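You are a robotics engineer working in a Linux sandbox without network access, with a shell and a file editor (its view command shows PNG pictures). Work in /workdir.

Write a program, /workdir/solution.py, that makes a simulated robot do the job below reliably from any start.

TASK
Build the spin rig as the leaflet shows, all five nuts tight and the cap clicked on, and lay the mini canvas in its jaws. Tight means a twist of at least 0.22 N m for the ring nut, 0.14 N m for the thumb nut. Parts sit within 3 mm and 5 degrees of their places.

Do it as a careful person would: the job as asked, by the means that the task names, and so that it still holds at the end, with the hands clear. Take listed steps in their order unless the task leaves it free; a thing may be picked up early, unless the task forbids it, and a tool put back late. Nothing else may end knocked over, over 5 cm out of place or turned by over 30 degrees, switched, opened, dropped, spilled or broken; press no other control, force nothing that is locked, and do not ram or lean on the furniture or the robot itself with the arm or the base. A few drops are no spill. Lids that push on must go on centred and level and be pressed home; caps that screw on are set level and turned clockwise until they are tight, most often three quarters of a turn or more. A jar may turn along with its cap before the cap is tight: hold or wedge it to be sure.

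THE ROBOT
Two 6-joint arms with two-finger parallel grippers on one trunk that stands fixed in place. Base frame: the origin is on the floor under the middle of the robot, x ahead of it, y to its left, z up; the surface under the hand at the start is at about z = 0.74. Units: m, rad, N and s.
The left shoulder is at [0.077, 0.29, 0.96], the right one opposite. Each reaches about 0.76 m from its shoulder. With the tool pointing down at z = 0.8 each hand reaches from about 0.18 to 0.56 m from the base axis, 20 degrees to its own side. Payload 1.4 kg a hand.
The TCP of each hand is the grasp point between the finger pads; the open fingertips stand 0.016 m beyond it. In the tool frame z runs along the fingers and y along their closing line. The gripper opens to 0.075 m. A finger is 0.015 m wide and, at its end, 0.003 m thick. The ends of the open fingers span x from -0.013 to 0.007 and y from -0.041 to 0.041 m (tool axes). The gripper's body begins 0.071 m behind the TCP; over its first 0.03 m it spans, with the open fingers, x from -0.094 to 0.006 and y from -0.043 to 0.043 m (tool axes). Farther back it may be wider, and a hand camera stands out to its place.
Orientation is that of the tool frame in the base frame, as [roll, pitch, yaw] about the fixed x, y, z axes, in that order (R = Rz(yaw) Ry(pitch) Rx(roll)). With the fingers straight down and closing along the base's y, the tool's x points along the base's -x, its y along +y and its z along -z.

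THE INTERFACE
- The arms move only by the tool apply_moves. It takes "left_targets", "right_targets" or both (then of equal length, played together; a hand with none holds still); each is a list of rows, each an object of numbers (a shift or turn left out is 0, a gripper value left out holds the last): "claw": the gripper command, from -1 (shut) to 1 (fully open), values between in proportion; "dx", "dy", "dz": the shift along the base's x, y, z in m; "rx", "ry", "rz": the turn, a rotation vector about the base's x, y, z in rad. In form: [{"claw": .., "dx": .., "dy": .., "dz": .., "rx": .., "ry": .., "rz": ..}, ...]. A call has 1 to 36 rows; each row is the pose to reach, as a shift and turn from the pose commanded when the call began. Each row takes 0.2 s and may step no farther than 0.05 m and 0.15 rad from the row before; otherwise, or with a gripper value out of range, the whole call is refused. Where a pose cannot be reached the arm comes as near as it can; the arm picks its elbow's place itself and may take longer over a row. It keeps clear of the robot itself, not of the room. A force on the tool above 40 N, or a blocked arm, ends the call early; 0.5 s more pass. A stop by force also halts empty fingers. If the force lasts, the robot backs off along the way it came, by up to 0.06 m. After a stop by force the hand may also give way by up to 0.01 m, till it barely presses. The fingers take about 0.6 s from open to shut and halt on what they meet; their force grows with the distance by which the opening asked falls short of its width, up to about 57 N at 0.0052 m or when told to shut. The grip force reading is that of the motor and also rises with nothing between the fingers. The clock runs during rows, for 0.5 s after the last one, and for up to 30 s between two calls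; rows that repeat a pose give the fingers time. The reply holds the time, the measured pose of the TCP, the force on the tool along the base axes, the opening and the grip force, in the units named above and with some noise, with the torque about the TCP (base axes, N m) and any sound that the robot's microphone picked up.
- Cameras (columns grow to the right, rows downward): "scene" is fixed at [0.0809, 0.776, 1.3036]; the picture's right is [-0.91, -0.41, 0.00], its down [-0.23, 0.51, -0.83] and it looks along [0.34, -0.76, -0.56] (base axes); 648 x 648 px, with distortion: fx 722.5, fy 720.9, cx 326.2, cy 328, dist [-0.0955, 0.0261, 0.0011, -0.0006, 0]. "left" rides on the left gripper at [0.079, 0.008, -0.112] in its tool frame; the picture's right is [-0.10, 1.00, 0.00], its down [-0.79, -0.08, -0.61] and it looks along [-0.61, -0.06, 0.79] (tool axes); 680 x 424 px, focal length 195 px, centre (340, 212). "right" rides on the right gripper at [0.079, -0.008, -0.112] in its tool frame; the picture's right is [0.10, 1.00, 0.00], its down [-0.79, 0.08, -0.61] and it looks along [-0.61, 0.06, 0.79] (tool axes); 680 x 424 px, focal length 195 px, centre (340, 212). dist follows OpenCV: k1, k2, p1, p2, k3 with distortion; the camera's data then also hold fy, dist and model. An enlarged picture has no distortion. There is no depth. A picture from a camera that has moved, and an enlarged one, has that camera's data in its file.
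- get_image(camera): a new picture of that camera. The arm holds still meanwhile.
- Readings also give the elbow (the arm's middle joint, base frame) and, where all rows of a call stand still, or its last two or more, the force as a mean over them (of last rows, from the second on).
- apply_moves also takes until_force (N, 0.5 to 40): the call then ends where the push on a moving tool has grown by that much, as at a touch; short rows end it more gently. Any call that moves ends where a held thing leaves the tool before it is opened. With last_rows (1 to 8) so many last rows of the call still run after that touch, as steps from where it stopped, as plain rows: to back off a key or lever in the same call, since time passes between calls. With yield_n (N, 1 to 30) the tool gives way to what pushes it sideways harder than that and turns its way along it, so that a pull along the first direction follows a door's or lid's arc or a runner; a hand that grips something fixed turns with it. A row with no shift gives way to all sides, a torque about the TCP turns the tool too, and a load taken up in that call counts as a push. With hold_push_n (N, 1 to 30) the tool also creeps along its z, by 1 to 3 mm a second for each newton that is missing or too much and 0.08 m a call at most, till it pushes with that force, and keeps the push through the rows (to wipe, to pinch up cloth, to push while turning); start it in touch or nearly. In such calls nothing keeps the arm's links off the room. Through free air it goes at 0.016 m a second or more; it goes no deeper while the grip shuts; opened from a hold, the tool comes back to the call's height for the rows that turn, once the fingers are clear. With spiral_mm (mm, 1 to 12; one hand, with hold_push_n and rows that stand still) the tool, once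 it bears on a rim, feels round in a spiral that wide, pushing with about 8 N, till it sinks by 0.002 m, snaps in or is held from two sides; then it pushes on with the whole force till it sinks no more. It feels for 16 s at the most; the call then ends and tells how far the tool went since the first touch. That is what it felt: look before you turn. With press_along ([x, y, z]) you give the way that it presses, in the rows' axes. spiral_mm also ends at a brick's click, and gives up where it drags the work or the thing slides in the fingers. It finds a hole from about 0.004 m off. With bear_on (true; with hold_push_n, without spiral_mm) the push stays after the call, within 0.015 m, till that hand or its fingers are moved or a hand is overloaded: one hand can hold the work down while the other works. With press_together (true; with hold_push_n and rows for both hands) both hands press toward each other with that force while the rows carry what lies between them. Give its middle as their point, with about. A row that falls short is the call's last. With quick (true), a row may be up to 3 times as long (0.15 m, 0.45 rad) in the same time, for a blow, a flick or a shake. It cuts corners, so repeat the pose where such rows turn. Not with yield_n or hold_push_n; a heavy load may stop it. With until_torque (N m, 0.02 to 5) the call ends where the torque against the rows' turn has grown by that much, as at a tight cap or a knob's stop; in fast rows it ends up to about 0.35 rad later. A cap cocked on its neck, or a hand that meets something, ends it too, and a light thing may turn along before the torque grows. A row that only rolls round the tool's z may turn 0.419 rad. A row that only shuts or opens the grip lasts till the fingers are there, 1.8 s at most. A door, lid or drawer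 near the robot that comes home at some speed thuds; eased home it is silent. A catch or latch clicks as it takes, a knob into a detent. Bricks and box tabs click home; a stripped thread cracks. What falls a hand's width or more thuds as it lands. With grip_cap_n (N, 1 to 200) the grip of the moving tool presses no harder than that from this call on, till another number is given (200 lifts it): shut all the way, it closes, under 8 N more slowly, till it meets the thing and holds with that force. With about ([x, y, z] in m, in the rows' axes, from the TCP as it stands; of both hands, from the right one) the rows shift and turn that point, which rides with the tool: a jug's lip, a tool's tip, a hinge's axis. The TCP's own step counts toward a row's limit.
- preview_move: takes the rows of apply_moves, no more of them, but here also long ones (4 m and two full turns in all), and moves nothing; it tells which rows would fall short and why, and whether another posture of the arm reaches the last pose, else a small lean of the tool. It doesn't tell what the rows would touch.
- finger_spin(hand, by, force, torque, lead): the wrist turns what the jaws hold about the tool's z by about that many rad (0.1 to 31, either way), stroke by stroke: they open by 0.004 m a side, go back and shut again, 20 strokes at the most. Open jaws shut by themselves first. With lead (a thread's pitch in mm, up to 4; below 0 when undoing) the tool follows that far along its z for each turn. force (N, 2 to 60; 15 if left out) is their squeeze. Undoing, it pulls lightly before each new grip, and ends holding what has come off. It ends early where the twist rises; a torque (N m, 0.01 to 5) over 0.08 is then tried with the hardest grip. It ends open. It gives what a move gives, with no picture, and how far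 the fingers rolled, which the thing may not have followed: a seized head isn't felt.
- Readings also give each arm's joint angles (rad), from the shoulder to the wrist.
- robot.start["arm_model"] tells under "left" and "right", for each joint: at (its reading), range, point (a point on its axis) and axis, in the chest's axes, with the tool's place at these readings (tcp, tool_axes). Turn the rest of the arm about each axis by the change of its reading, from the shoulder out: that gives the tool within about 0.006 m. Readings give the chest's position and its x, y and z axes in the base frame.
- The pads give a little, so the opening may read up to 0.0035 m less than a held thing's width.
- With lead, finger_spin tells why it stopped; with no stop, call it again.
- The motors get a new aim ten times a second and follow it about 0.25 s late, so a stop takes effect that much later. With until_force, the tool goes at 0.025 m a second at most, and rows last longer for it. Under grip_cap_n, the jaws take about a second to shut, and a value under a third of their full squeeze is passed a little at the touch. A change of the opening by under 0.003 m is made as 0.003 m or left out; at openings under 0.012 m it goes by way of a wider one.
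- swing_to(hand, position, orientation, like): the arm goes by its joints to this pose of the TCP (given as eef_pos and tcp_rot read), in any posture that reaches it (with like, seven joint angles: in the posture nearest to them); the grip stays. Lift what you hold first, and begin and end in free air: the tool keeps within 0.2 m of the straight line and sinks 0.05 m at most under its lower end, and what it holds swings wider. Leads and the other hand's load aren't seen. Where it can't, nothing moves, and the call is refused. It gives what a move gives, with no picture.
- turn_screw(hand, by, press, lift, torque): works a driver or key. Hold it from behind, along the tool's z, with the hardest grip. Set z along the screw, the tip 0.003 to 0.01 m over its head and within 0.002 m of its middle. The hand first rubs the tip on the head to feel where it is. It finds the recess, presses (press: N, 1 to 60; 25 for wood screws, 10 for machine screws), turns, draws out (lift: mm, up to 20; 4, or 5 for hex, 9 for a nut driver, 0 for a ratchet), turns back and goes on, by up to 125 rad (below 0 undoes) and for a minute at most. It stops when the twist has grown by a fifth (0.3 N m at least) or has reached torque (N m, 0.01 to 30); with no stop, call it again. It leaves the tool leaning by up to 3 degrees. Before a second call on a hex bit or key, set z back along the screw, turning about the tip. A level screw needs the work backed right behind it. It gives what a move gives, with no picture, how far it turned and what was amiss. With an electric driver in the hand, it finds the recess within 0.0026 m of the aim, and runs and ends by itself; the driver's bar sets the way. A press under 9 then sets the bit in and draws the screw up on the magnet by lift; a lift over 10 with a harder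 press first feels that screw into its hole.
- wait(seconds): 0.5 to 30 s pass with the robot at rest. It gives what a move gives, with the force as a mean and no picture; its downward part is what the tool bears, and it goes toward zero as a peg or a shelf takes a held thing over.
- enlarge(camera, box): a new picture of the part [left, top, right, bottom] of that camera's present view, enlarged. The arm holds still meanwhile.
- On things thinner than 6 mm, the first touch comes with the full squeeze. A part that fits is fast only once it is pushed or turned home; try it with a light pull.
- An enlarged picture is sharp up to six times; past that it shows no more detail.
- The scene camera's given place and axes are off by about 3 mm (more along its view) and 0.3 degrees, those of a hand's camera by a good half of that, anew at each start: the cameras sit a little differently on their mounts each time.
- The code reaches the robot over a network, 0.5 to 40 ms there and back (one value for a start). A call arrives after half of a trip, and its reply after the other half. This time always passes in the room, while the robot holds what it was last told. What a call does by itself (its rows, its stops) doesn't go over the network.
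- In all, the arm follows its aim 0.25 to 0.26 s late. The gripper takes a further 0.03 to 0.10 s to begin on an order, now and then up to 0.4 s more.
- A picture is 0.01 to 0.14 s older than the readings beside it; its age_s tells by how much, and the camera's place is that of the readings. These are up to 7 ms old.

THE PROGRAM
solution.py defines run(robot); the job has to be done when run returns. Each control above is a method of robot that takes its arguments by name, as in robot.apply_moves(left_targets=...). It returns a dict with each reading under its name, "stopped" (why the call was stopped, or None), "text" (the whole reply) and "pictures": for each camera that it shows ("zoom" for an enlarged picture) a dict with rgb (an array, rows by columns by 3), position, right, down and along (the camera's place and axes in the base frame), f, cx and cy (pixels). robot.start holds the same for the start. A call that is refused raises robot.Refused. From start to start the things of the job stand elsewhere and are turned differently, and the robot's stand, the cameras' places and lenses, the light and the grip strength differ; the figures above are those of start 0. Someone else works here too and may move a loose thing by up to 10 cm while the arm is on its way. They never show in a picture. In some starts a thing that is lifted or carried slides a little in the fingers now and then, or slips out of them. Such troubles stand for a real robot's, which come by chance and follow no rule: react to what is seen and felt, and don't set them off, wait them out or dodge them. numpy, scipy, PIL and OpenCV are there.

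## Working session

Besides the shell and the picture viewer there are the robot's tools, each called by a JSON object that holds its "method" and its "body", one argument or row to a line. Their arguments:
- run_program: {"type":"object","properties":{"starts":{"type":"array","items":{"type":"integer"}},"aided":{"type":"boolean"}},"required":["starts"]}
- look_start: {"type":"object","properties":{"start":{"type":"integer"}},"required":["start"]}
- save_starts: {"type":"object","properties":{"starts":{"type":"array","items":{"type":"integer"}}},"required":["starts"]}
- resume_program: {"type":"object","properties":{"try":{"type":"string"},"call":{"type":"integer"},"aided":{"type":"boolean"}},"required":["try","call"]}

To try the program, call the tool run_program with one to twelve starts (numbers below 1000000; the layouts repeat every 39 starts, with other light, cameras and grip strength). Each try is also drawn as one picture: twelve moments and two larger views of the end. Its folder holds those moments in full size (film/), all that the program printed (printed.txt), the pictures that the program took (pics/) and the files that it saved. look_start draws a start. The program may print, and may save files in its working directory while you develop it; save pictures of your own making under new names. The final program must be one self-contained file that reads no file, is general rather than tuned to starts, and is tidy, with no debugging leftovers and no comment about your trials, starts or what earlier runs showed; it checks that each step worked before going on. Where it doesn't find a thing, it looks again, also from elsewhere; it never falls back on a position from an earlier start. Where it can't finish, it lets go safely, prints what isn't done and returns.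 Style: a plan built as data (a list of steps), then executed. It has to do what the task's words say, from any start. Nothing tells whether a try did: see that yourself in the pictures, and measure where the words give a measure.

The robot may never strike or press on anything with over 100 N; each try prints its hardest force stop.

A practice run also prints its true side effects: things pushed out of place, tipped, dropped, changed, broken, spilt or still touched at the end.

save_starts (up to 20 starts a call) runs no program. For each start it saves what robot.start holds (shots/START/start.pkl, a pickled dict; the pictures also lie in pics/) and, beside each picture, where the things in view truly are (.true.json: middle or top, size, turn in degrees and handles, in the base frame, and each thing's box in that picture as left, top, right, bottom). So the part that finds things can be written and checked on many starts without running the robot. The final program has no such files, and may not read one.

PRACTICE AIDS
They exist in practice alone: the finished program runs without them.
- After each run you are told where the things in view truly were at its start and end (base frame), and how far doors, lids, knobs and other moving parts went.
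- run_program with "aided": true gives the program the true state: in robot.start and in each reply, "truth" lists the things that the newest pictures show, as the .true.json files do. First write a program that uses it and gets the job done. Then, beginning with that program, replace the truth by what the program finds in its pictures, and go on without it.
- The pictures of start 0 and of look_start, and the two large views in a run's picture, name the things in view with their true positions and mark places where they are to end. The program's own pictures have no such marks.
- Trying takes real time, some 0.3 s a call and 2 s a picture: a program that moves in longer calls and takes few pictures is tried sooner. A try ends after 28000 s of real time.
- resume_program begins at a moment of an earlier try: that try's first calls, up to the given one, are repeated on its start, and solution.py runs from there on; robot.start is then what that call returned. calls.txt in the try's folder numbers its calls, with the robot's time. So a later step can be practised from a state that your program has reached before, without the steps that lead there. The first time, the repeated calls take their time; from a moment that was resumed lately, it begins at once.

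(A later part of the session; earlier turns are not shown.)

```bash
cd /workdir; cat src/a_head.py src/b_shape.py src/c_view.py
```

```text
"""Builds the spin rig of the leaflet with two arms and lays the mini canvas in its jaws."""
import itertools
from collections import namedtuple
from functools import cached_property, lru_cache

import cv2
import numpy as np
from scipy.linalg import block_diag
from scipy.spatial import ConvexHull
from scipy.spatial.transform import Rotation

MM = 1e-3
DEG = np.pi / 180
TABLE_Z = 0.74
UP = np.array([0.0, 0.0, 1.0])


class Trouble(Exception):
    """Something did not work; the step may be tried again."""


# ---------------------------------------------------------------- rigid motions

def turn(vector):
    return cv2.Rodrigues(np.asarray(vector, float))[0]


def turn_vector(matrix):
    return Rotation.from_matrix(matrix).as_rotvec()


def pose(position=(0, 0, 0), rotation=None):
    out = np.eye(4)
    out[:3, 3] = position
    if rotation is not None:
        out[:3, :3] = rotation
    return out


def upright(x, y, z=TABLE_Z, yaw=0.0):
    return pose((x, y, z), turn((0, 0, yaw)))


def inverse(frame):
    return pose(-frame[:3, :3].T @ frame[:3, 3], frame[:3, :3].T)


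def carry(frame, points):
    return np.asarray(points, float) @ frame[:3, :3].T + frame[:3, 3]


def nudged(frame, step):
    """The frame shifted by step[:3] and turned about its own origin by step[3:], in its parent's axes."""
    return pose(frame[:3, 3] + step[:3], turn(step[3:6]) @ frame[:3, :3])


def shifted(frame, shift):
    return pose(frame[:3, 3] + shift, frame[:3, :3])


def gap(goal, frame):
    """The step that nudges frame onto goal."""
    return np.r_[goal[:3, 3] - frame[:3, 3], turn_vector(goal[:3, :3] @ frame[:3, :3].T)]


def length(vector):
    return float(np.linalg.norm(vector))


def unit(vector):
    return np.asarray(vector, float) / max(length(vector), 1e-12)


def wrap(angle, period=2 * np.pi):
    return (angle + period / 2) % period - period / 2


def yaw_of(frame):
    return float(np.arctan2(frame[1, 0] - frame[0, 1], frame[0, 0] + frame[1, 1]))


def angle_between(a, b):
    return float(np.arctan2(length(np.cross(a, b)), np.dot(a, b)))


def aligning(a, b):
    """The smallest rotation that takes direction a to direction b."""
    return turn(unit(np.cross(a, b)) * angle_between(a, b))
# ---------------------------------------------------------------- shapes

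class Shape:
    """A rigid thing as convex solids, which hide and collide, and the edges it shows. Sizes are given in mm."""

    def __init__(self):
        self.drums, self.hulls, self.corners = [], [], []
        self.circles, self.lines, self.sides = [], [], []

    def circle(self, radius, z, x=0.0, y=0.0):
        self.circles.append(np.array([x, y, z, radius]) * MM)
        return self

    def drum(self, radius, z0, z1, x=0.0, y=0.0, rims='both', sides=True):
        drum = np.array([x, y, radius, z0, z1]) * MM
        self.drums.append(drum)
        if sides:
            self.sides.append(drum)
        for z in {'both': (z0, z1), 'top': (z1,), 'foot': (z0,), 'none': ()}[rims]:
            self.circle(radius, z, x, y)
        return self

    def line(self, a, b):
        self.lines.append(np.array([a, b], float) * MM)
        return self

    def hull(self, corners):
        corners = np.array(corners, float) * MM
        self.hulls.append(np.unique(np.round(ConvexHull(corners).equations, 7), axis=0))
        self.corners.append(corners)
        return self

    def prism(self, outline, y0, y1):
        """A convex outline of (x, z) corners drawn out along y."""
        for (xa, za), (xb, zb) in zip(outline, outline[1:] + outline[:1]):
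            self.line((xa, y0, za), (xa, y1, za))
            for y in (y0, y1):
                self.line((xa, y, za), (xb, y, zb))
        return self.hull([(x, y, z) for x, z in outline for y in (y0, y1)])

    def block(self, x0, x1, y0, y1, z0, z1):
        """A box whose edges are not looked for."""
        return self.hull(list(itertools.product((x0, x1), (y0, y1), (z0, z1))))

    def box(self, x0, x1, y0, y1, z0, z1):
        return self.prism([(x0, z0), (x1, z0), (x1, z1), (x0, z1)], y0, y1)

    def edges(self, eye, spacing):
        """Points on all edges that an eye at this place may see, with their directions."""
        points, ways = [], []
        for x, y, z, radius in self.circles:
            count = int(np.clip(2 * np.pi * radius / spacing, 10, 120))
            a = (np.arange(count) + 0.5) * 2 * np.pi / count
            points.append(np.c_[x + radius * np.cos(a), y + radius * np.sin(a), np.full(count, z)])
            ways.append(np.c_[-np.sin(a), np.cos(a), np.zeros(count)])
        lines = list(self.lines)
        for x, y, radius, z0, z1 in self.sides:
            away = np.hypot(eye[0] - x, eye[1] - y)
            if away > radius * 1.05:
                for side in (-1, 1):
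                    a = np.arctan2(eye[1] - y, eye[0] - x) + side * np.arccos(radius / away)
                    lines.append(np.array([[x + radius * np.cos(a), y + radius * np.sin(a), z] for z in (z0, z1)]))
        for a, b in lines:
            count = int(np.clip(length(b - a) / spacing, 1, 50))
            points.append(a + np.outer((np.arange(count) + 0.5) / count, b - a))
            ways.append(np.tile(unit(b - a), (count, 1)))
        return np.vstack(points), np.vstack(ways)

    def hides(self, eye, points, margin):
        """Which points lie behind the solids, grown by margin, as seen from eye."""
        rays = points - eye
        rays[np.abs(rays) < 1e-9] = 1e-9
        hidden = np.zeros(len(points), bool)
        for x, y, radius, z0, z1 in self.drums:
            ex, ey = eye[0] - x, eye[1] - y
            a = rays[:, 0] ** 2 + rays[:, 1] ** 2
            b = ex * rays[:, 0] + ey * rays[:, 1]
            root = b * b - a * (ex * ex + ey * ey - (radius + margin) ** 2)
            half = np.sqrt(np.maximum(root, 0))
            ta, tb = (z0 - margin - eye[2]) / rays[:, 2], (z1 + margin - eye[2]) / rays[:, 2]
            enter = np.maximum(np.maximum((-b - half) / a, np.minimum(ta, tb)), 0)
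            leave = np.minimum(np.minimum((-b + half) / a, np.maximum(ta, tb)), 1)
            hidden |= (root > 0) & (enter < leave)
        for planes in self.hulls:
            speed = rays @ planes[:, :3].T
            speed[np.abs(speed) < 1e-12] = 1e-12
            t = (margin - planes[:, 3] - planes[:, :3] @ eye) / speed
            enter = np.maximum(np.where(speed < 0, t, 0).max(axis=1), 0)
            leave = np.minimum(np.where(speed > 0, t, 1).min(axis=1), 1)
            hidden |= enter < leave
        return hidden

    def distance(self, points):
        """How far points lie outside the solids, at the least."""
        out = np.full(len(points), np.inf)
        for x, y, radius, z0, z1 in self.drums:
            across = np.hypot(points[:, 0] - x, points[:, 1] - y) - radius
            along = np.maximum(z0 - points[:, 2], points[:, 2] - z1)
            outside = np.hypot(np.maximum(across, 0), np.maximum(along, 0))
            out = np.minimum(out, outside + np.minimum(np.maximum(across, along), 0))
        for planes in self.hulls:
            out = np.minimum(out, (points @ planes[:, :3].T + planes[:, 3]).max(axis=1))
        return out

    @lru_cache(None)
    def skin(self, spacing):
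        """Points all over the solids, about this far apart."""
        points = []
        for x, y, radius, z0, z1 in self.drums:
            heights = np.linspace(z0, z1, int((z1 - z0) / spacing) + 2)
            rings = [(radius, z) for z in heights] + [(r, z) for r in np.arange(0, radius, spacing) for z in (z0, z1)]
            for r, z in rings:
                a = np.linspace(0, 2 * np.pi, max(int(2 * np.pi * r / spacing), 8), endpoint=False)
                points.append(np.c_[x + r * np.cos(a), y + r * np.sin(a), np.full(len(a), z)])
        for corners in self.corners:
            points.insert(0, corners)
            for triangle in corners[ConvexHull(corners).simplices]:
                n = int(np.ptp(triangle, axis=0).max() / spacing) + 1
                points.append(np.array([(i, j, n - i - j) for i in range(n + 1) for j in range(n + 1 - i)]) @ triangle / n)
        points = np.vstack(points)
        _, first = np.unique(np.round(points / (0.6 * spacing)), axis=0, return_index=True)
        return np.vstack(self.corners + [points[first]])

    @cached_property
    def ball(self):
        """Middle and radius of a ball round the shape."""
        points = np.vstack(self.corners + [[(x + r * np.cos(a), y + r * np.sin(a), z) for a in np.arange(8) * np.pi / 4
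                                            for z in (z0, z1)] for x, y, r, z0, z1 in self.drums])
        middle = (points.min(axis=0) + points.max(axis=0)) / 2
        return middle, np.linalg.norm(points - middle, axis=1).max()
# ---------------------------------------------------------------- pictures and edge fitting

class View:
    """A picture with its pinhole camera."""

    def __init__(self, rgb, focal, centre):
        self.rgb, self.focal, self.centre = np.ascontiguousarray(rgb[:, :, :3]), float(focal), np.array(centre, float)
        self.height, self.width = self.rgb.shape[:2]
        self.tone = cv2.GaussianBlur(np.sqrt(self.rgb.astype(np.float32) + 12) * 16, (0, 0), 0.7)

    @classmethod
    def of(cls, picture):
        return cls(picture['rgb'], picture['f'], (picture['cx'] - 0.5, picture['cy'] - 0.5))

    @cached_property
    def halved(self):
        even = self.rgb[:self.height // 2 * 2, :self.width // 2 * 2]
        return View(cv2.resize(even, None, fx=0.5, fy=0.5, interpolation=cv2.INTER_AREA), self.focal / 2,
                    (self.centre - 0.5) / 2)

    def level(self, halvings):
        return self.halved.level(halvings - 1) if halvings > 0 else self

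    def project(self, points):
        return points[..., :2] / np.maximum(points[..., 2:], 1e-3) * self.focal + self.centre

    def rays(self, pixels):
        flat = (np.asarray(pixels, float) - self.centre) / self.focal
        return np.concatenate([flat, np.ones(flat.shape[:-1] + (1,))], axis=-1)

    def holds(self, pixels, border=2):
        return ((pixels[..., 0] > border) & (pixels[..., 0] < self.width - 1 - border)
                & (pixels[..., 1] > border) & (pixels[..., 1] < self.height - 1 - border))

    def steps_across(self, pixels, normals, reach):
        """How sharply the colour changes along each normal, at whole pixels from -reach to reach."""
        offsets = np.arange(-reach - 1, reach + 2)
        tangents = normals[:, ::-1] * (1, -1)
        line = pixels[:, None] + offsets[None, :, None] * normals[:, None]
        profile = sum(sample(self.tone, line + k * tangents[:, None]) for k in (-1.5, 0, 1.5)) / 3
        return np.linalg.norm(profile[:, 2:] - profile[:, :-2], axis=2) / 2


def sample(image, pixels):
    return cv2.remap(image, pixels.astype(np.float32), None, cv2.INTER_LINEAR, borderMode=cv2.BORDER_REPLICATE)


Term = namedtuple('Term', 'view shape frame blockers')
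Term.__doc__ = 'A shape at a pose before the camera of a view; blockers are (shape, pose, margin) of what may hide it.'
Fit = namedtuple('Fit', 'steps information pull support counts')
EDGE_FLOOR = 2.0


def may_cover(a, frame_a, b, frame_b):
    """Whether two shapes before a camera may cover one another."""
    def cone(shape, frame):
        middle = carry(frame, shape.ball[0])
        return unit(middle), np.arcsin(shape.ball[1] / length(middle)) if length(middle) > shape.ball[1] else np.pi
    (way_a, half_a), (way_b, half_b) = cone(a, frame_a), cone(b, frame_b)
    return way_a @ way_b > np.cos(min(half_a + half_b, np.pi)) - 1e-9


def unhidden(seen, blockers):
    """Which points before the camera no blocker hides."""
    keep = np.ones(len(seen), bool)
    for shape, frame, margin in blockers:
        back = inverse(frame)
        keep &= ~shape.hides(back[:3, 3], carry(back, seen), margin)
    return keep


def visible_edges(term, spacing=5.0):
    """The edge points of a term that are in sight: their places before the camera, pixels and normals."""
    view, shape, frame, blockers = term
    eye = inverse(frame)[:3, 3]
    points, ways = shape.edges(eye, spacing * max(frame[2, 3], 0.05) / view.focal)
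    seen, ways = carry(frame, points), ways @ frame[:3, :3].T
    pixels = view.project(seen)
    along = view.project(seen + ways * 0.1 * MM) - pixels
    size = np.linalg.norm(along, axis=1)
    keep = (seen[:, 2] > 0.03) & view.holds(pixels, 3) & (size * seen[:, 2] > 0.025 * MM * view.focal)
    keep[keep] = unhidden(seen[keep], [(shape, frame, -0.15 * MM)] + blockers)
    return seen[keep], pixels[keep], (along[keep] / size[keep, None])[:, ::-1] * (1, -1)


def edge_slopes(view, seen, normals, origin):
    """How far edge points move across their edges, in pixels, when their shape is nudged."""
    across = normals * view.focal / seen[:, 2:]
    by_shift = np.c_[across, -(across * seen[:, :2]).sum(axis=1) / seen[:, 2]]
    return np.c_[by_shift, np.cross(seen - origin, by_shift)]


def nearest_edges(view, pixels, normals, reach):
    """For each point the offset of the likeliest edge along its normal, and a weight for it."""
    steps = view.steps_across(pixels, normals, reach + 1)
    middle = steps[:, 1:-1]
    peak = (middle >= steps[:, :-2]) & (middle > steps[:, 2:]) & (middle > EDGE_FLOOR)
    offsets = np.arange(-reach, reach + 1)
    merit = peak * middle / (middle + 12) * np.exp(-0.5 * (offsets / (0.7 * reach)) ** 2)
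    best = merit.argmax(axis=1)
    rows = np.arange(len(best))
    before, at, after = steps[rows, best], steps[rows, best + 1], steps[rows, best + 2]
    fine = 0.5 * (before - after) / np.minimum(before - 2 * at + after, -1e-6)
    return offsets[best] + np.clip(fine, -0.5, 0.5), (merit[rows, best] > 0) * at / (at + 6)


def fit_edges(terms, cov, rounds, start=None):
    """Nudges the terms till they lie on the edges in their pictures.

    cov tells how far, and how much together, they are expected to be off. rounds lists how often the picture
    is halved and how many of its pixels far an edge is sought.
    """
    count = len(terms)
    steps = np.zeros((count, 6)) if start is None else np.array(start, float).reshape(count, 6)
    information, pull = np.zeros((count, 6, 6)), np.zeros((count, 6))
    support, counts = np.zeros(count), np.zeros(count, int)
    for halvings, reach in rounds:
        frames, found = [nudged(term.frame, step) for term, step in zip(terms, steps)], []
        for i, term in enumerate(terms):
            view = term.view.level(halvings)
            others = [(other.shape, frames[j], -0.15 * MM) for j, other in enumerate(terms) if j != i
                      and other.view is term.view and may_cover(term.shape, frames[i], other.shape, frames[j])]
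            seen, pixels, normals = visible_edges(Term(view, term.shape, frames[i], term.blockers + others),
                                                  3.0 if halvings else 4.0)
            counts[i], support[i], information[i], pull[i] = len(seen), 0, 0, 0
            if len(seen):
                offsets, weights = nearest_edges(view, pixels, normals, reach)
                support[i] = np.mean((weights > 0.3) * (np.abs(offsets) < 1.3))
                slopes = edge_slopes(view, seen, normals, frames[i][:3, 3])
                found.append((i, slopes, offsets + slopes @ steps[i], weights * min(1.0, np.sqrt(40 / len(seen)))))
        for scale in np.array([1.0, 0.6, 0.4, 0.3]) * max(reach, 3):
            for i, slopes, goal, weights in found:
                trusted = slopes.T * weights / (1 + ((goal - slopes @ steps[i]) / scale) ** 2) ** 2
                information[i], pull[i] = trusted @ slopes, trusted @ goal
            steps = np.linalg.solve(np.eye(6 * count) + cov @ block_diag(*information), cov @ pull.ravel()).reshape(-1, 6)
    return Fit(steps, information, pull, support, counts)


def search_edges(term, cov, rng, draws=700):
    """Draws nudges of one term as cov expects them and narrows down on the one that meets the most edges."""
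    best, spread = np.zeros(6), 1.3
    values, vectors = np.linalg.eigh(cov)
    root, place = vectors * np.sqrt(np.maximum(values, 0)), np.zeros(6)
    for _ in range(4):
        frame = nudged(term.frame, best)
        seen, pixels, normals = visible_edges(term._replace(frame=frame))
        if len(seen) < 8:
            break
        stride = len(seen) // 120 + 1
        seen, normals = seen[::stride], normals[::stride]
        wander = spread * np.sqrt(np.mean(np.sum((edge_slopes(term.view, seen, normals, frame[:3, 3]) @ root) ** 2, axis=1)))
        halvings = int(np.clip(np.log2(max(wander, 1) / 3), 0, np.log2(max(np.ptp(pixels, axis=0).max() / 24, 1))))
        view = term.view.level(min(halvings, 3))
        places = place + np.vstack([np.zeros(6), spread * rng.standard_normal((draws, 6))])
        moves = places @ root.T - best
        turned = np.einsum('kij,nj->kni', Rotation.from_rotvec(moves[:, 3:]).as_matrix(), seen - frame[:3, 3])
        spots = view.project(turned + frame[:3, 3] + moves[:, None, :3])
        contrast = np.linalg.norm(sample(view.tone, spots + normals) - sample(view.tone, spots - normals), axis=2)
        merit = np.mean(contrast / (contrast + 20), axis=1) - 0.002 * np.sum(places[:, values > 1e-9] ** 2, axis=1)
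        place = places[merit.argmax()]
        best, spread = root @ place, spread * 0.45
    return best
```

```bash
cd /workdir; cat src/d_robot.py src/e_belief.py src/f_arm.py
```

```text
# ---------------------------------------------------------------- the robot's build

SHOULDERS = {'left': np.array([0.06, 0.3, 0.96]), 'right': np.array([0.06, -0.3, 0.96])}
SHOULDER_OUT, UPPER_ARM, FOREARM, WRIST, ELBOW_BEND = 0.02, 0.264, 0.25224, 0.074, 0.24013
TOOL_POINT = np.array([0.044, 0.0, 0.1663])
JOINT_LOW = np.array([-2.4, -1.536, 0.42, -1.536, -1.536, -2.059])
JOINT_HIGH = np.array([2.4, 2.059, 3.054, 1.536, 1.536, 2.059])
JOINT_AXES = (2, 1, 1, 1, 0, 2)
LINK_LOADS = ((1, 12.0, UPPER_ARM / 2), (2, 10.0, FOREARM / 2), (3, 6.0, 0.04), (5, 10.0, 0.06))
FULL_OPENING = 0.075
FINGER_END = 0.016


def link_frames(side, joints):
    """The frames of the six links and of the tool, for one posture or many."""
    joints = np.asarray(joints, float)
    angles = joints + (0, 0, -ELBOW_BEND, ELBOW_BEND, 0, 0)
    places = (SHOULDERS[side], (SHOULDER_OUT, 0, 0), (0, 0, UPPER_ARM), (0, 0, FOREARM), (0, 0, WRIST), (0, 0, 0))
    frame, frames = np.eye(4), []
    for i, (axis, place) in enumerate(zip(JOINT_AXES, places)):
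        step = np.tile(pose(place), joints.shape[:-1] + (1, 1))
        a, b = (axis + 1) % 3, (axis + 2) % 3
        step[..., a, a] = step[..., b, b] = np.cos(angles[..., i])
        step[..., b, a] = np.sin(angles[..., i])
        step[..., a, b] = -step[..., b, a]
        frame = frame @ step
        frames.append(frame)
    return np.stack(frames + [frame @ pose(TOOL_POINT)], axis=-3)


def tool_frame(side, joints):
    return link_frames(side, joints)[..., 6, :, :]


def solve_joints(side, tool):
    """The joint angles for one tool pose or many; the elbow's is out of range where the arm is too short."""
    wrist = tool[..., :3, 3] - tool[..., :3, :3] @ TOOL_POINT - SHOULDERS[side]
    swing = np.arctan2(wrist[..., 1], wrist[..., 0])
    cos, sin = np.cos(swing)[..., None], np.sin(swing)[..., None]
    outward, sideways = cos * tool[..., 0, :3] + sin * tool[..., 1, :3], cos * tool[..., 1, :3] - sin * tool[..., 0, :3]
    pitch = np.arctan2(outward[..., 2], tool[..., 2, 2]) % (2 * np.pi)
    out = np.hypot(wrist[..., 0], wrist[..., 1]) - SHOULDER_OUT - WRIST * np.sin(pitch)
    up = wrist[..., 2] - WRIST * np.cos(pitch)
    bend = np.arccos(np.clip((out ** 2 + up ** 2 - UPPER_ARM ** 2 - FOREARM ** 2) / (2 * UPPER_ARM * FOREARM), -1, 1))
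    shoulder = np.arctan2(out, up) - np.arctan2(FOREARM * np.sin(bend), UPPER_ARM + FOREARM * np.cos(bend))
    return np.stack([swing, shoulder, bend + ELBOW_BEND, pitch - shoulder - bend - ELBOW_BEND,
                     -np.arcsin(np.clip(sideways[..., 2], -1, 1)), np.arctan2(sideways[..., 0], sideways[..., 1])], axis=-1)


def gravity_torques(frames):
    """Roughly what each joint bears, in N m."""
    torques = np.zeros(frames.shape[:-3] + (6,))
    for link, weight, along in LINK_LOADS:
        middle = frames[..., link, :3, 3] + along * frames[..., link, :3, 2]
        for joint in range(1, link + 1):
            moment = np.cross(middle - frames[..., joint, :3, 3], -weight * UP)
            torques[..., joint] += np.sum(moment * frames[..., joint, :3, JOINT_AXES[joint]], axis=-1)
    return torques


def hand_pose(position, heading, tilt=0.0):
    """The tool with its camera looking toward heading, and its fingers leaning that way by tilt from straight down."""
    return pose(position, turn((0, 0, heading)) @ turn((0, np.pi - tilt, 0)))


def finger_shape(sign):
    """One finger in tool axes, its pad at y = 0."""
    levels = ((16, -5, 5.5, 3), (-11, -25, 6.5, 8.5), (-55, -60, 7.5, 27))
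    shape = Shape()
    for pair in zip(levels, levels[1:]):
        shape.hull([(x, sign * y, z) for z, x0, x1, thick in pair for x in (x0, x1) for y in (0, thick)])
    for a, b in (((-4.8, 0, 16), (-34.8, 0, -24)), ((5.5, 0, 15.6), (-4.8, 0, 16)),
                 ((5.5, 2.8, 15.9), (5.5, 7.9, -10.8)), ((5.5, 7.9, -10.8), (5.5, 13.3, -21.5))):
        shape.line(np.multiply(a, (1, sign, 1)), np.multiply(b, (1, sign, 1)))
    return shape


FINGERS = {sign: finger_shape(sign) for sign in (-1, 1)}
FINGER_ROOTS = {sign: Shape().block(-95, 8, 0, sign * 28, -71, -55) for sign in (-1, 1)}
PALM = Shape().block(-92, 2, -50, 50, -95, -58).drum(31, -200, -95, -44).block(-100, -70, -16, 16, -132, -95)
CAMERA_STALK = Shape().block(-15, 70, -14, 14, -133, -113).block(68, 106, -22, 22, -142, -103)
ARM_LINKS = {1: Shape().block(-38, 38, -42, 42, 20, 300),
             2: Shape().hull([(x, y, z) for z, x0 in ((-40, -95), (285, -38)) for x in (x0, 38) for y in (-42, 42)]),
             3: Shape().block(-82, 36, -36, 36, -35, 108)}
PLATFORM = Shape().block(-75, 167, -437, 437, 788, 855).drum(45, 855, 1500)
# ---------------------------------------------------------------- what is known of where things are

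def moved_about(slopes, origin, point):
    """Slopes of a rigid motion about origin, restated about point."""
    return np.vstack([slopes[:3] + np.cross(slopes[3:].T, point - origin).T, slopes[3:]])


class Belief:
    """The joint uncertainty of all that is estimated: the errors of both arms and the poses of all bodies."""

    def __init__(self):
        self.cov = np.zeros((0, 0))
        self.members = []

    def enrol(self, member, sigma):
        member.slot = np.arange(len(self.cov), len(self.cov) + len(sigma))
        self.cov = block_diag(self.cov, np.diag(np.square(sigma)))
        self.members.append(member)

    def fade(self, slot, keep, sigma):
        """Keeps this share of what is known of some numbers and adds fresh doubt."""
        self.cov[slot] *= keep
        self.cov[:, slot] *= keep
        self.cov[slot, slot] += np.square(sigma)

    def slopes(self, camera, body):
        """How the body's pose before the camera depends on all estimated numbers."""
        point, back = body.frame()[:3, 3], camera.frame()[:3, :3].T
        slopes = body.slopes(point) - camera.slopes(point)
        return np.vstack([back @ slopes[:3], back @ slopes[3:]])

    def absorb(self, slopes, cov, information, pull):
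        """Takes in a measurement of quantities with these slopes and this expected scatter."""
        gain = np.linalg.solve((np.eye(len(cov)) + information @ cov).T, slopes @ self.cov).T
        change = gain @ pull
        self.cov -= gain @ information @ slopes @ self.cov
        self.cov = (self.cov + self.cov.T) / 2
        for member in self.members:
            member.correct(change[member.slot])


class Body:
    """Something with an uncertain pose on its parent: another body, an arm, or None for the room."""

    def __init__(self, belief, shape, parent, local, sigma):
        self.belief, self.shape, self.parent, self.local = belief, shape, parent, local
        belief.enrol(self, sigma)

    def frame(self):
        return self.local if self.parent is None else self.parent.frame() @ self.local

    def put(self, parent, frame, sigma):
        """Starts afresh from this pose in the room, riding on parent."""
        self.parent, self.local = parent, frame if parent is None else inverse(parent.frame()) @ frame
        self.belief.fade(self.slot, 0, sigma)

    def doubt(self, sigma):
        self.belief.fade(self.slot, 1, sigma)

    def slopes(self, point):
        if self.parent is None:
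            slopes, axes = np.zeros((6, len(self.belief.cov))), np.eye(3)
        else:
            slopes, axes = self.parent.slopes(point), self.parent.frame()[:3, :3]
        slopes[:, self.slot] += moved_about(block_diag(axes, axes), self.frame()[:3, 3], point)
        return slopes

    def correct(self, change):
        self.local = nudged(self.local, change)


def doubts(sideways, height, tilt, yaw):
    """Standard deviations of a pose, given in mm and degrees."""
    return np.array([sideways * MM, sideways * MM, height * MM, tilt * DEG, tilt * DEG, yaw * DEG])
# ---------------------------------------------------------------- one arm

OFFSET, SAG, PLAY, WOBBLE = (slice(6 * i, 6 * i + 6) for i in range(4))
FOOT_SHIFT, TOOL_SHIFT = slice(24, 27), slice(27, 30)
WOBBLE_SIGMA = np.array([1.5, 2.0, 2.0, 3.0, 3.0, 3.0]) * 1e-3
ARM_SIGMA = np.r_[0.015, 0.02, 0.025, 0.05, 0.05, 0.06, 0, 0.002, 0.004, 0.015, 0.015, 0, [0.0012] * 6,
                  WOBBLE_SIGMA, [2 * MM] * 3, [2 * MM] * 3]
HALF_PLAY = 0.002
FRICTION_LAG = np.array([[6, 19, 15, 12, 8.5, 11.5], [-6, -25, -15, -12, -8.5, -11.5]]) * 1e-3
STILL = 0.0012
ROW_SHIFT, ROW_TURN, MOST_ROWS = 0.047, 0.14, 36
ROW_KEYS = ('dx', 'dy', 'dz', 'rx', 'ry', 'rz')


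class Arm:
    """Moves one arm, knows how its links stand against the readings, and makes up for friction and play."""

    def __init__(self, robot, side, belief):
        self.robot, self.side, self.belief = robot, side, belief
        self.errors = np.zeros(len(ARM_SIGMA))
        self.errors[PLAY] = HALF_PLAY * np.array([1, 0.3, 0.3, 1, 1, 1])
        self.lag = FRICTION_LAG.copy()
        self.last_way = np.zeros(6)
        self.motors, self.command, self.held, self.claw = None, None, None, 1.0
        belief.enrol(self, ARM_SIGMA)
        self.read(robot.start)
        picture = robot.start['pictures'][side]
        axes = Rotation.from_matrix(np.column_stack([picture['right'], picture['down'], picture['along']]))
        mount = inverse(tool_frame(side, self.motors)) @ pose(picture['position'], axes.as_matrix())
        self.camera = Body(belief, None, self, mount, doubts(2, 2, 0.2, 0.2))
        self.fingers = {sign: Body(belief, FINGERS[sign], self, pose((0, sign * self.opening / 2, 0)), np.zeros(6))
                        for sign in FINGERS}
        self.lens = View.of(picture)

    def read(self, reply):
        rotation = Rotation.from_euler('xyz', reply[self.side + '_tcp_rot']).as_matrix()
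        motors = solve_joints(self.side, pose(reply[self.side + '_eef_pos'], rotation))
        if self.motors is not None:
            travel = motors - self.motors
            self.last_way = np.clip(self.last_way + travel * (np.abs(travel) > 0.0006) / HALF_PLAY, -1, 1)
            keep = np.exp(-np.abs(travel).max() / 0.8)
            self.errors[WOBBLE] *= keep
            self.belief.fade(self.slot[WOBBLE], keep, np.sqrt((1 - keep ** 2) * WOBBLE_SIGMA ** 2 + 0.0005 ** 2))
            for sign, finger in self.fingers.items():
                finger.local = pose((0, sign * reply[self.side + '_opening'] / 2, 0))
        self.motors, self.known = motors, None
        self.opening, self.force = reply[self.side + '_opening'], np.array(reply[self.side + '_ft_force'])
        self.torque = np.array(reply[self.side + '_torque'])

    def twist(self, joints):
        """How far the links stand from the motors' angles, play aside."""
        return self.errors[OFFSET] + self.errors[WOBBLE] + self.errors[SAG] * gravity_torques(link_frames(self.side, joints))

    def joints(self):
        if self.known is None:
            joints = self.motors + self.twist(self.motors) - self.errors[PLAY] * self.last_way
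            self.known = joints, self.tool_at(joints)
        return self.known[0].copy()

    def frame(self):
        self.joints()
        return self.known[1]

    def tool_at(self, joints):
        return pose(self.errors[FOOT_SHIFT]) @ tool_frame(self.side, joints) @ pose(self.errors[TOOL_SHIFT])

    def joints_for(self, tool):
        return solve_joints(self.side, pose(-self.errors[FOOT_SHIFT]) @ tool @ pose(-self.errors[TOOL_SHIFT]))

    def leeway(self, joints):
        """How far the nearest motor is from the end of its range."""
        motors = joints - self.errors[OFFSET]
        return np.minimum(motors - JOINT_LOW, JOINT_HIGH - motors).min(axis=-1)

    def slopes(self, point):
        frames = link_frames(self.side, self.joints())
        axes = np.array([frames[i, :3, axis] for i, axis in enumerate(JOINT_AXES)])
        by_joint = np.vstack([np.cross(axes, point - frames[:6, :3, 3]).T, axes.T])
        slopes = np.zeros((6, len(self.belief.cov)))
        slopes[:, self.slot] = np.hstack([by_joint, by_joint * gravity_torques(frames), -by_joint * self.last_way, by_joint,
                                          np.eye(6, 3), np.vstack([frames[6, :3, :3], np.zeros((3, 3))])])
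        return slopes

    def correct(self, change):
        self.errors, self.known = self.errors + change, None

    def call(self, name, **arguments):
        """Any control of the robot that leaves this arm's commanded pose unknown."""
        self.command = None
        reply = getattr(self.robot, name)(**arguments)
        self.read(reply)
        return reply

    def anchor(self):
        """Makes the pose in which the arm stands its commanded pose."""
        aim = tool_frame(self.side, np.clip(self.motors + self.lag.mean(axis=0), JOINT_LOW + 0.004, JOINT_HIGH - 0.004))
        self.call('swing_to', hand=self.side, position=aim[:3, 3].tolist(),
                  orientation=Rotation.from_matrix(aim[:3, :3]).as_euler('xyz').tolist())
        self.command = aim

    def send(self, aims, **options):
        """Commands these tool poses, one a row. Tells whether all rows ran."""
        aims = list(aims)
        while aims:
            steps = [gap(aim, self.command) for aim in aims[:MOST_ROWS]]
            steps = list(itertools.takewhile(lambda step: length(step[3:]) < 2.9, steps))
            rows = [dict(zip(ROW_KEYS, step.tolist()), claw=self.claw) for step in steps]
            reply = self.call('apply_moves', **{self.side + '_targets': rows}, **options)
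            if reply['stopped'] or 'out of reach' in reply['text']:
                return False
            self.command, aims = aims[len(rows) - 1], aims[len(rows):]
        return True

    def follow(self, path, rest=2, free=True, **options):
        """Takes the links through these joint angles, one a row. Tells whether all rows ran."""
        if self.command is None:
            self.anchor()
        at, way, aims = self.joints(), np.zeros(6), [solve_joints(self.side, self.command)]
        before, ways = self.motors, []
        for joints in path:
            moving = np.abs(joints - at) > STILL
            way = np.where(moving, np.sign(joints - at), way)
            at = np.where(moving | (way * (joints - at) > 0), joints, at)
            motors = at - self.twist(at) + self.errors[PLAY] * np.where(way == 0, self.last_way, way)
            aim = np.clip(motors + self.lag.mean(axis=0) + way * (self.lag[0] - self.lag[1]) / 2,
                          JOINT_LOW + 0.004, JOINT_HIGH - 0.004)
            aims += list(self.rows_between(aims[-1], aim))
            ways.append(way)
        done = self.send(tool_frame(self.side, np.array(aims[1:] + aims[-1:] * rest)), **options)
        if done and len(path) > 3:
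            self.last_way = np.where(np.abs(path[-1] - path[-4]) > 0.02, way, self.last_way)
            self.known = None
        if done and free and rest:
            sure = way * (self.motors - before) > 0.004
            for row, sign in enumerate((1, -1)):
                seen = np.clip(aims[-1] - self.motors, FRICTION_LAG[row] - 0.016, FRICTION_LAG[row] + 0.016)
                self.lag[row] += 0.25 * (sure & (way == sign)) * (seen - self.lag[row])
        return done

    def rows_between(self, start, end):
        """Joint angles from start to end in as few rows as the robot takes."""
        for count in itertools.count(1):
            joints = np.linspace(start, end, count + 1)
            tools = tool_frame(self.side, joints)
            steps = [gap(b, a) for a, b in zip(tools, tools[1:])]
            if all(length(step[:3]) < ROW_SHIFT and length(step[3:]) < ROW_TURN for step in steps):
                return joints[1:]

    def picture(self, box=None):
        reply = self.robot.get_image(camera=self.side) if box is None else self.robot.enlarge(camera=self.side, box=box)
        return View.of(next(iter(reply['pictures'].values())))
```

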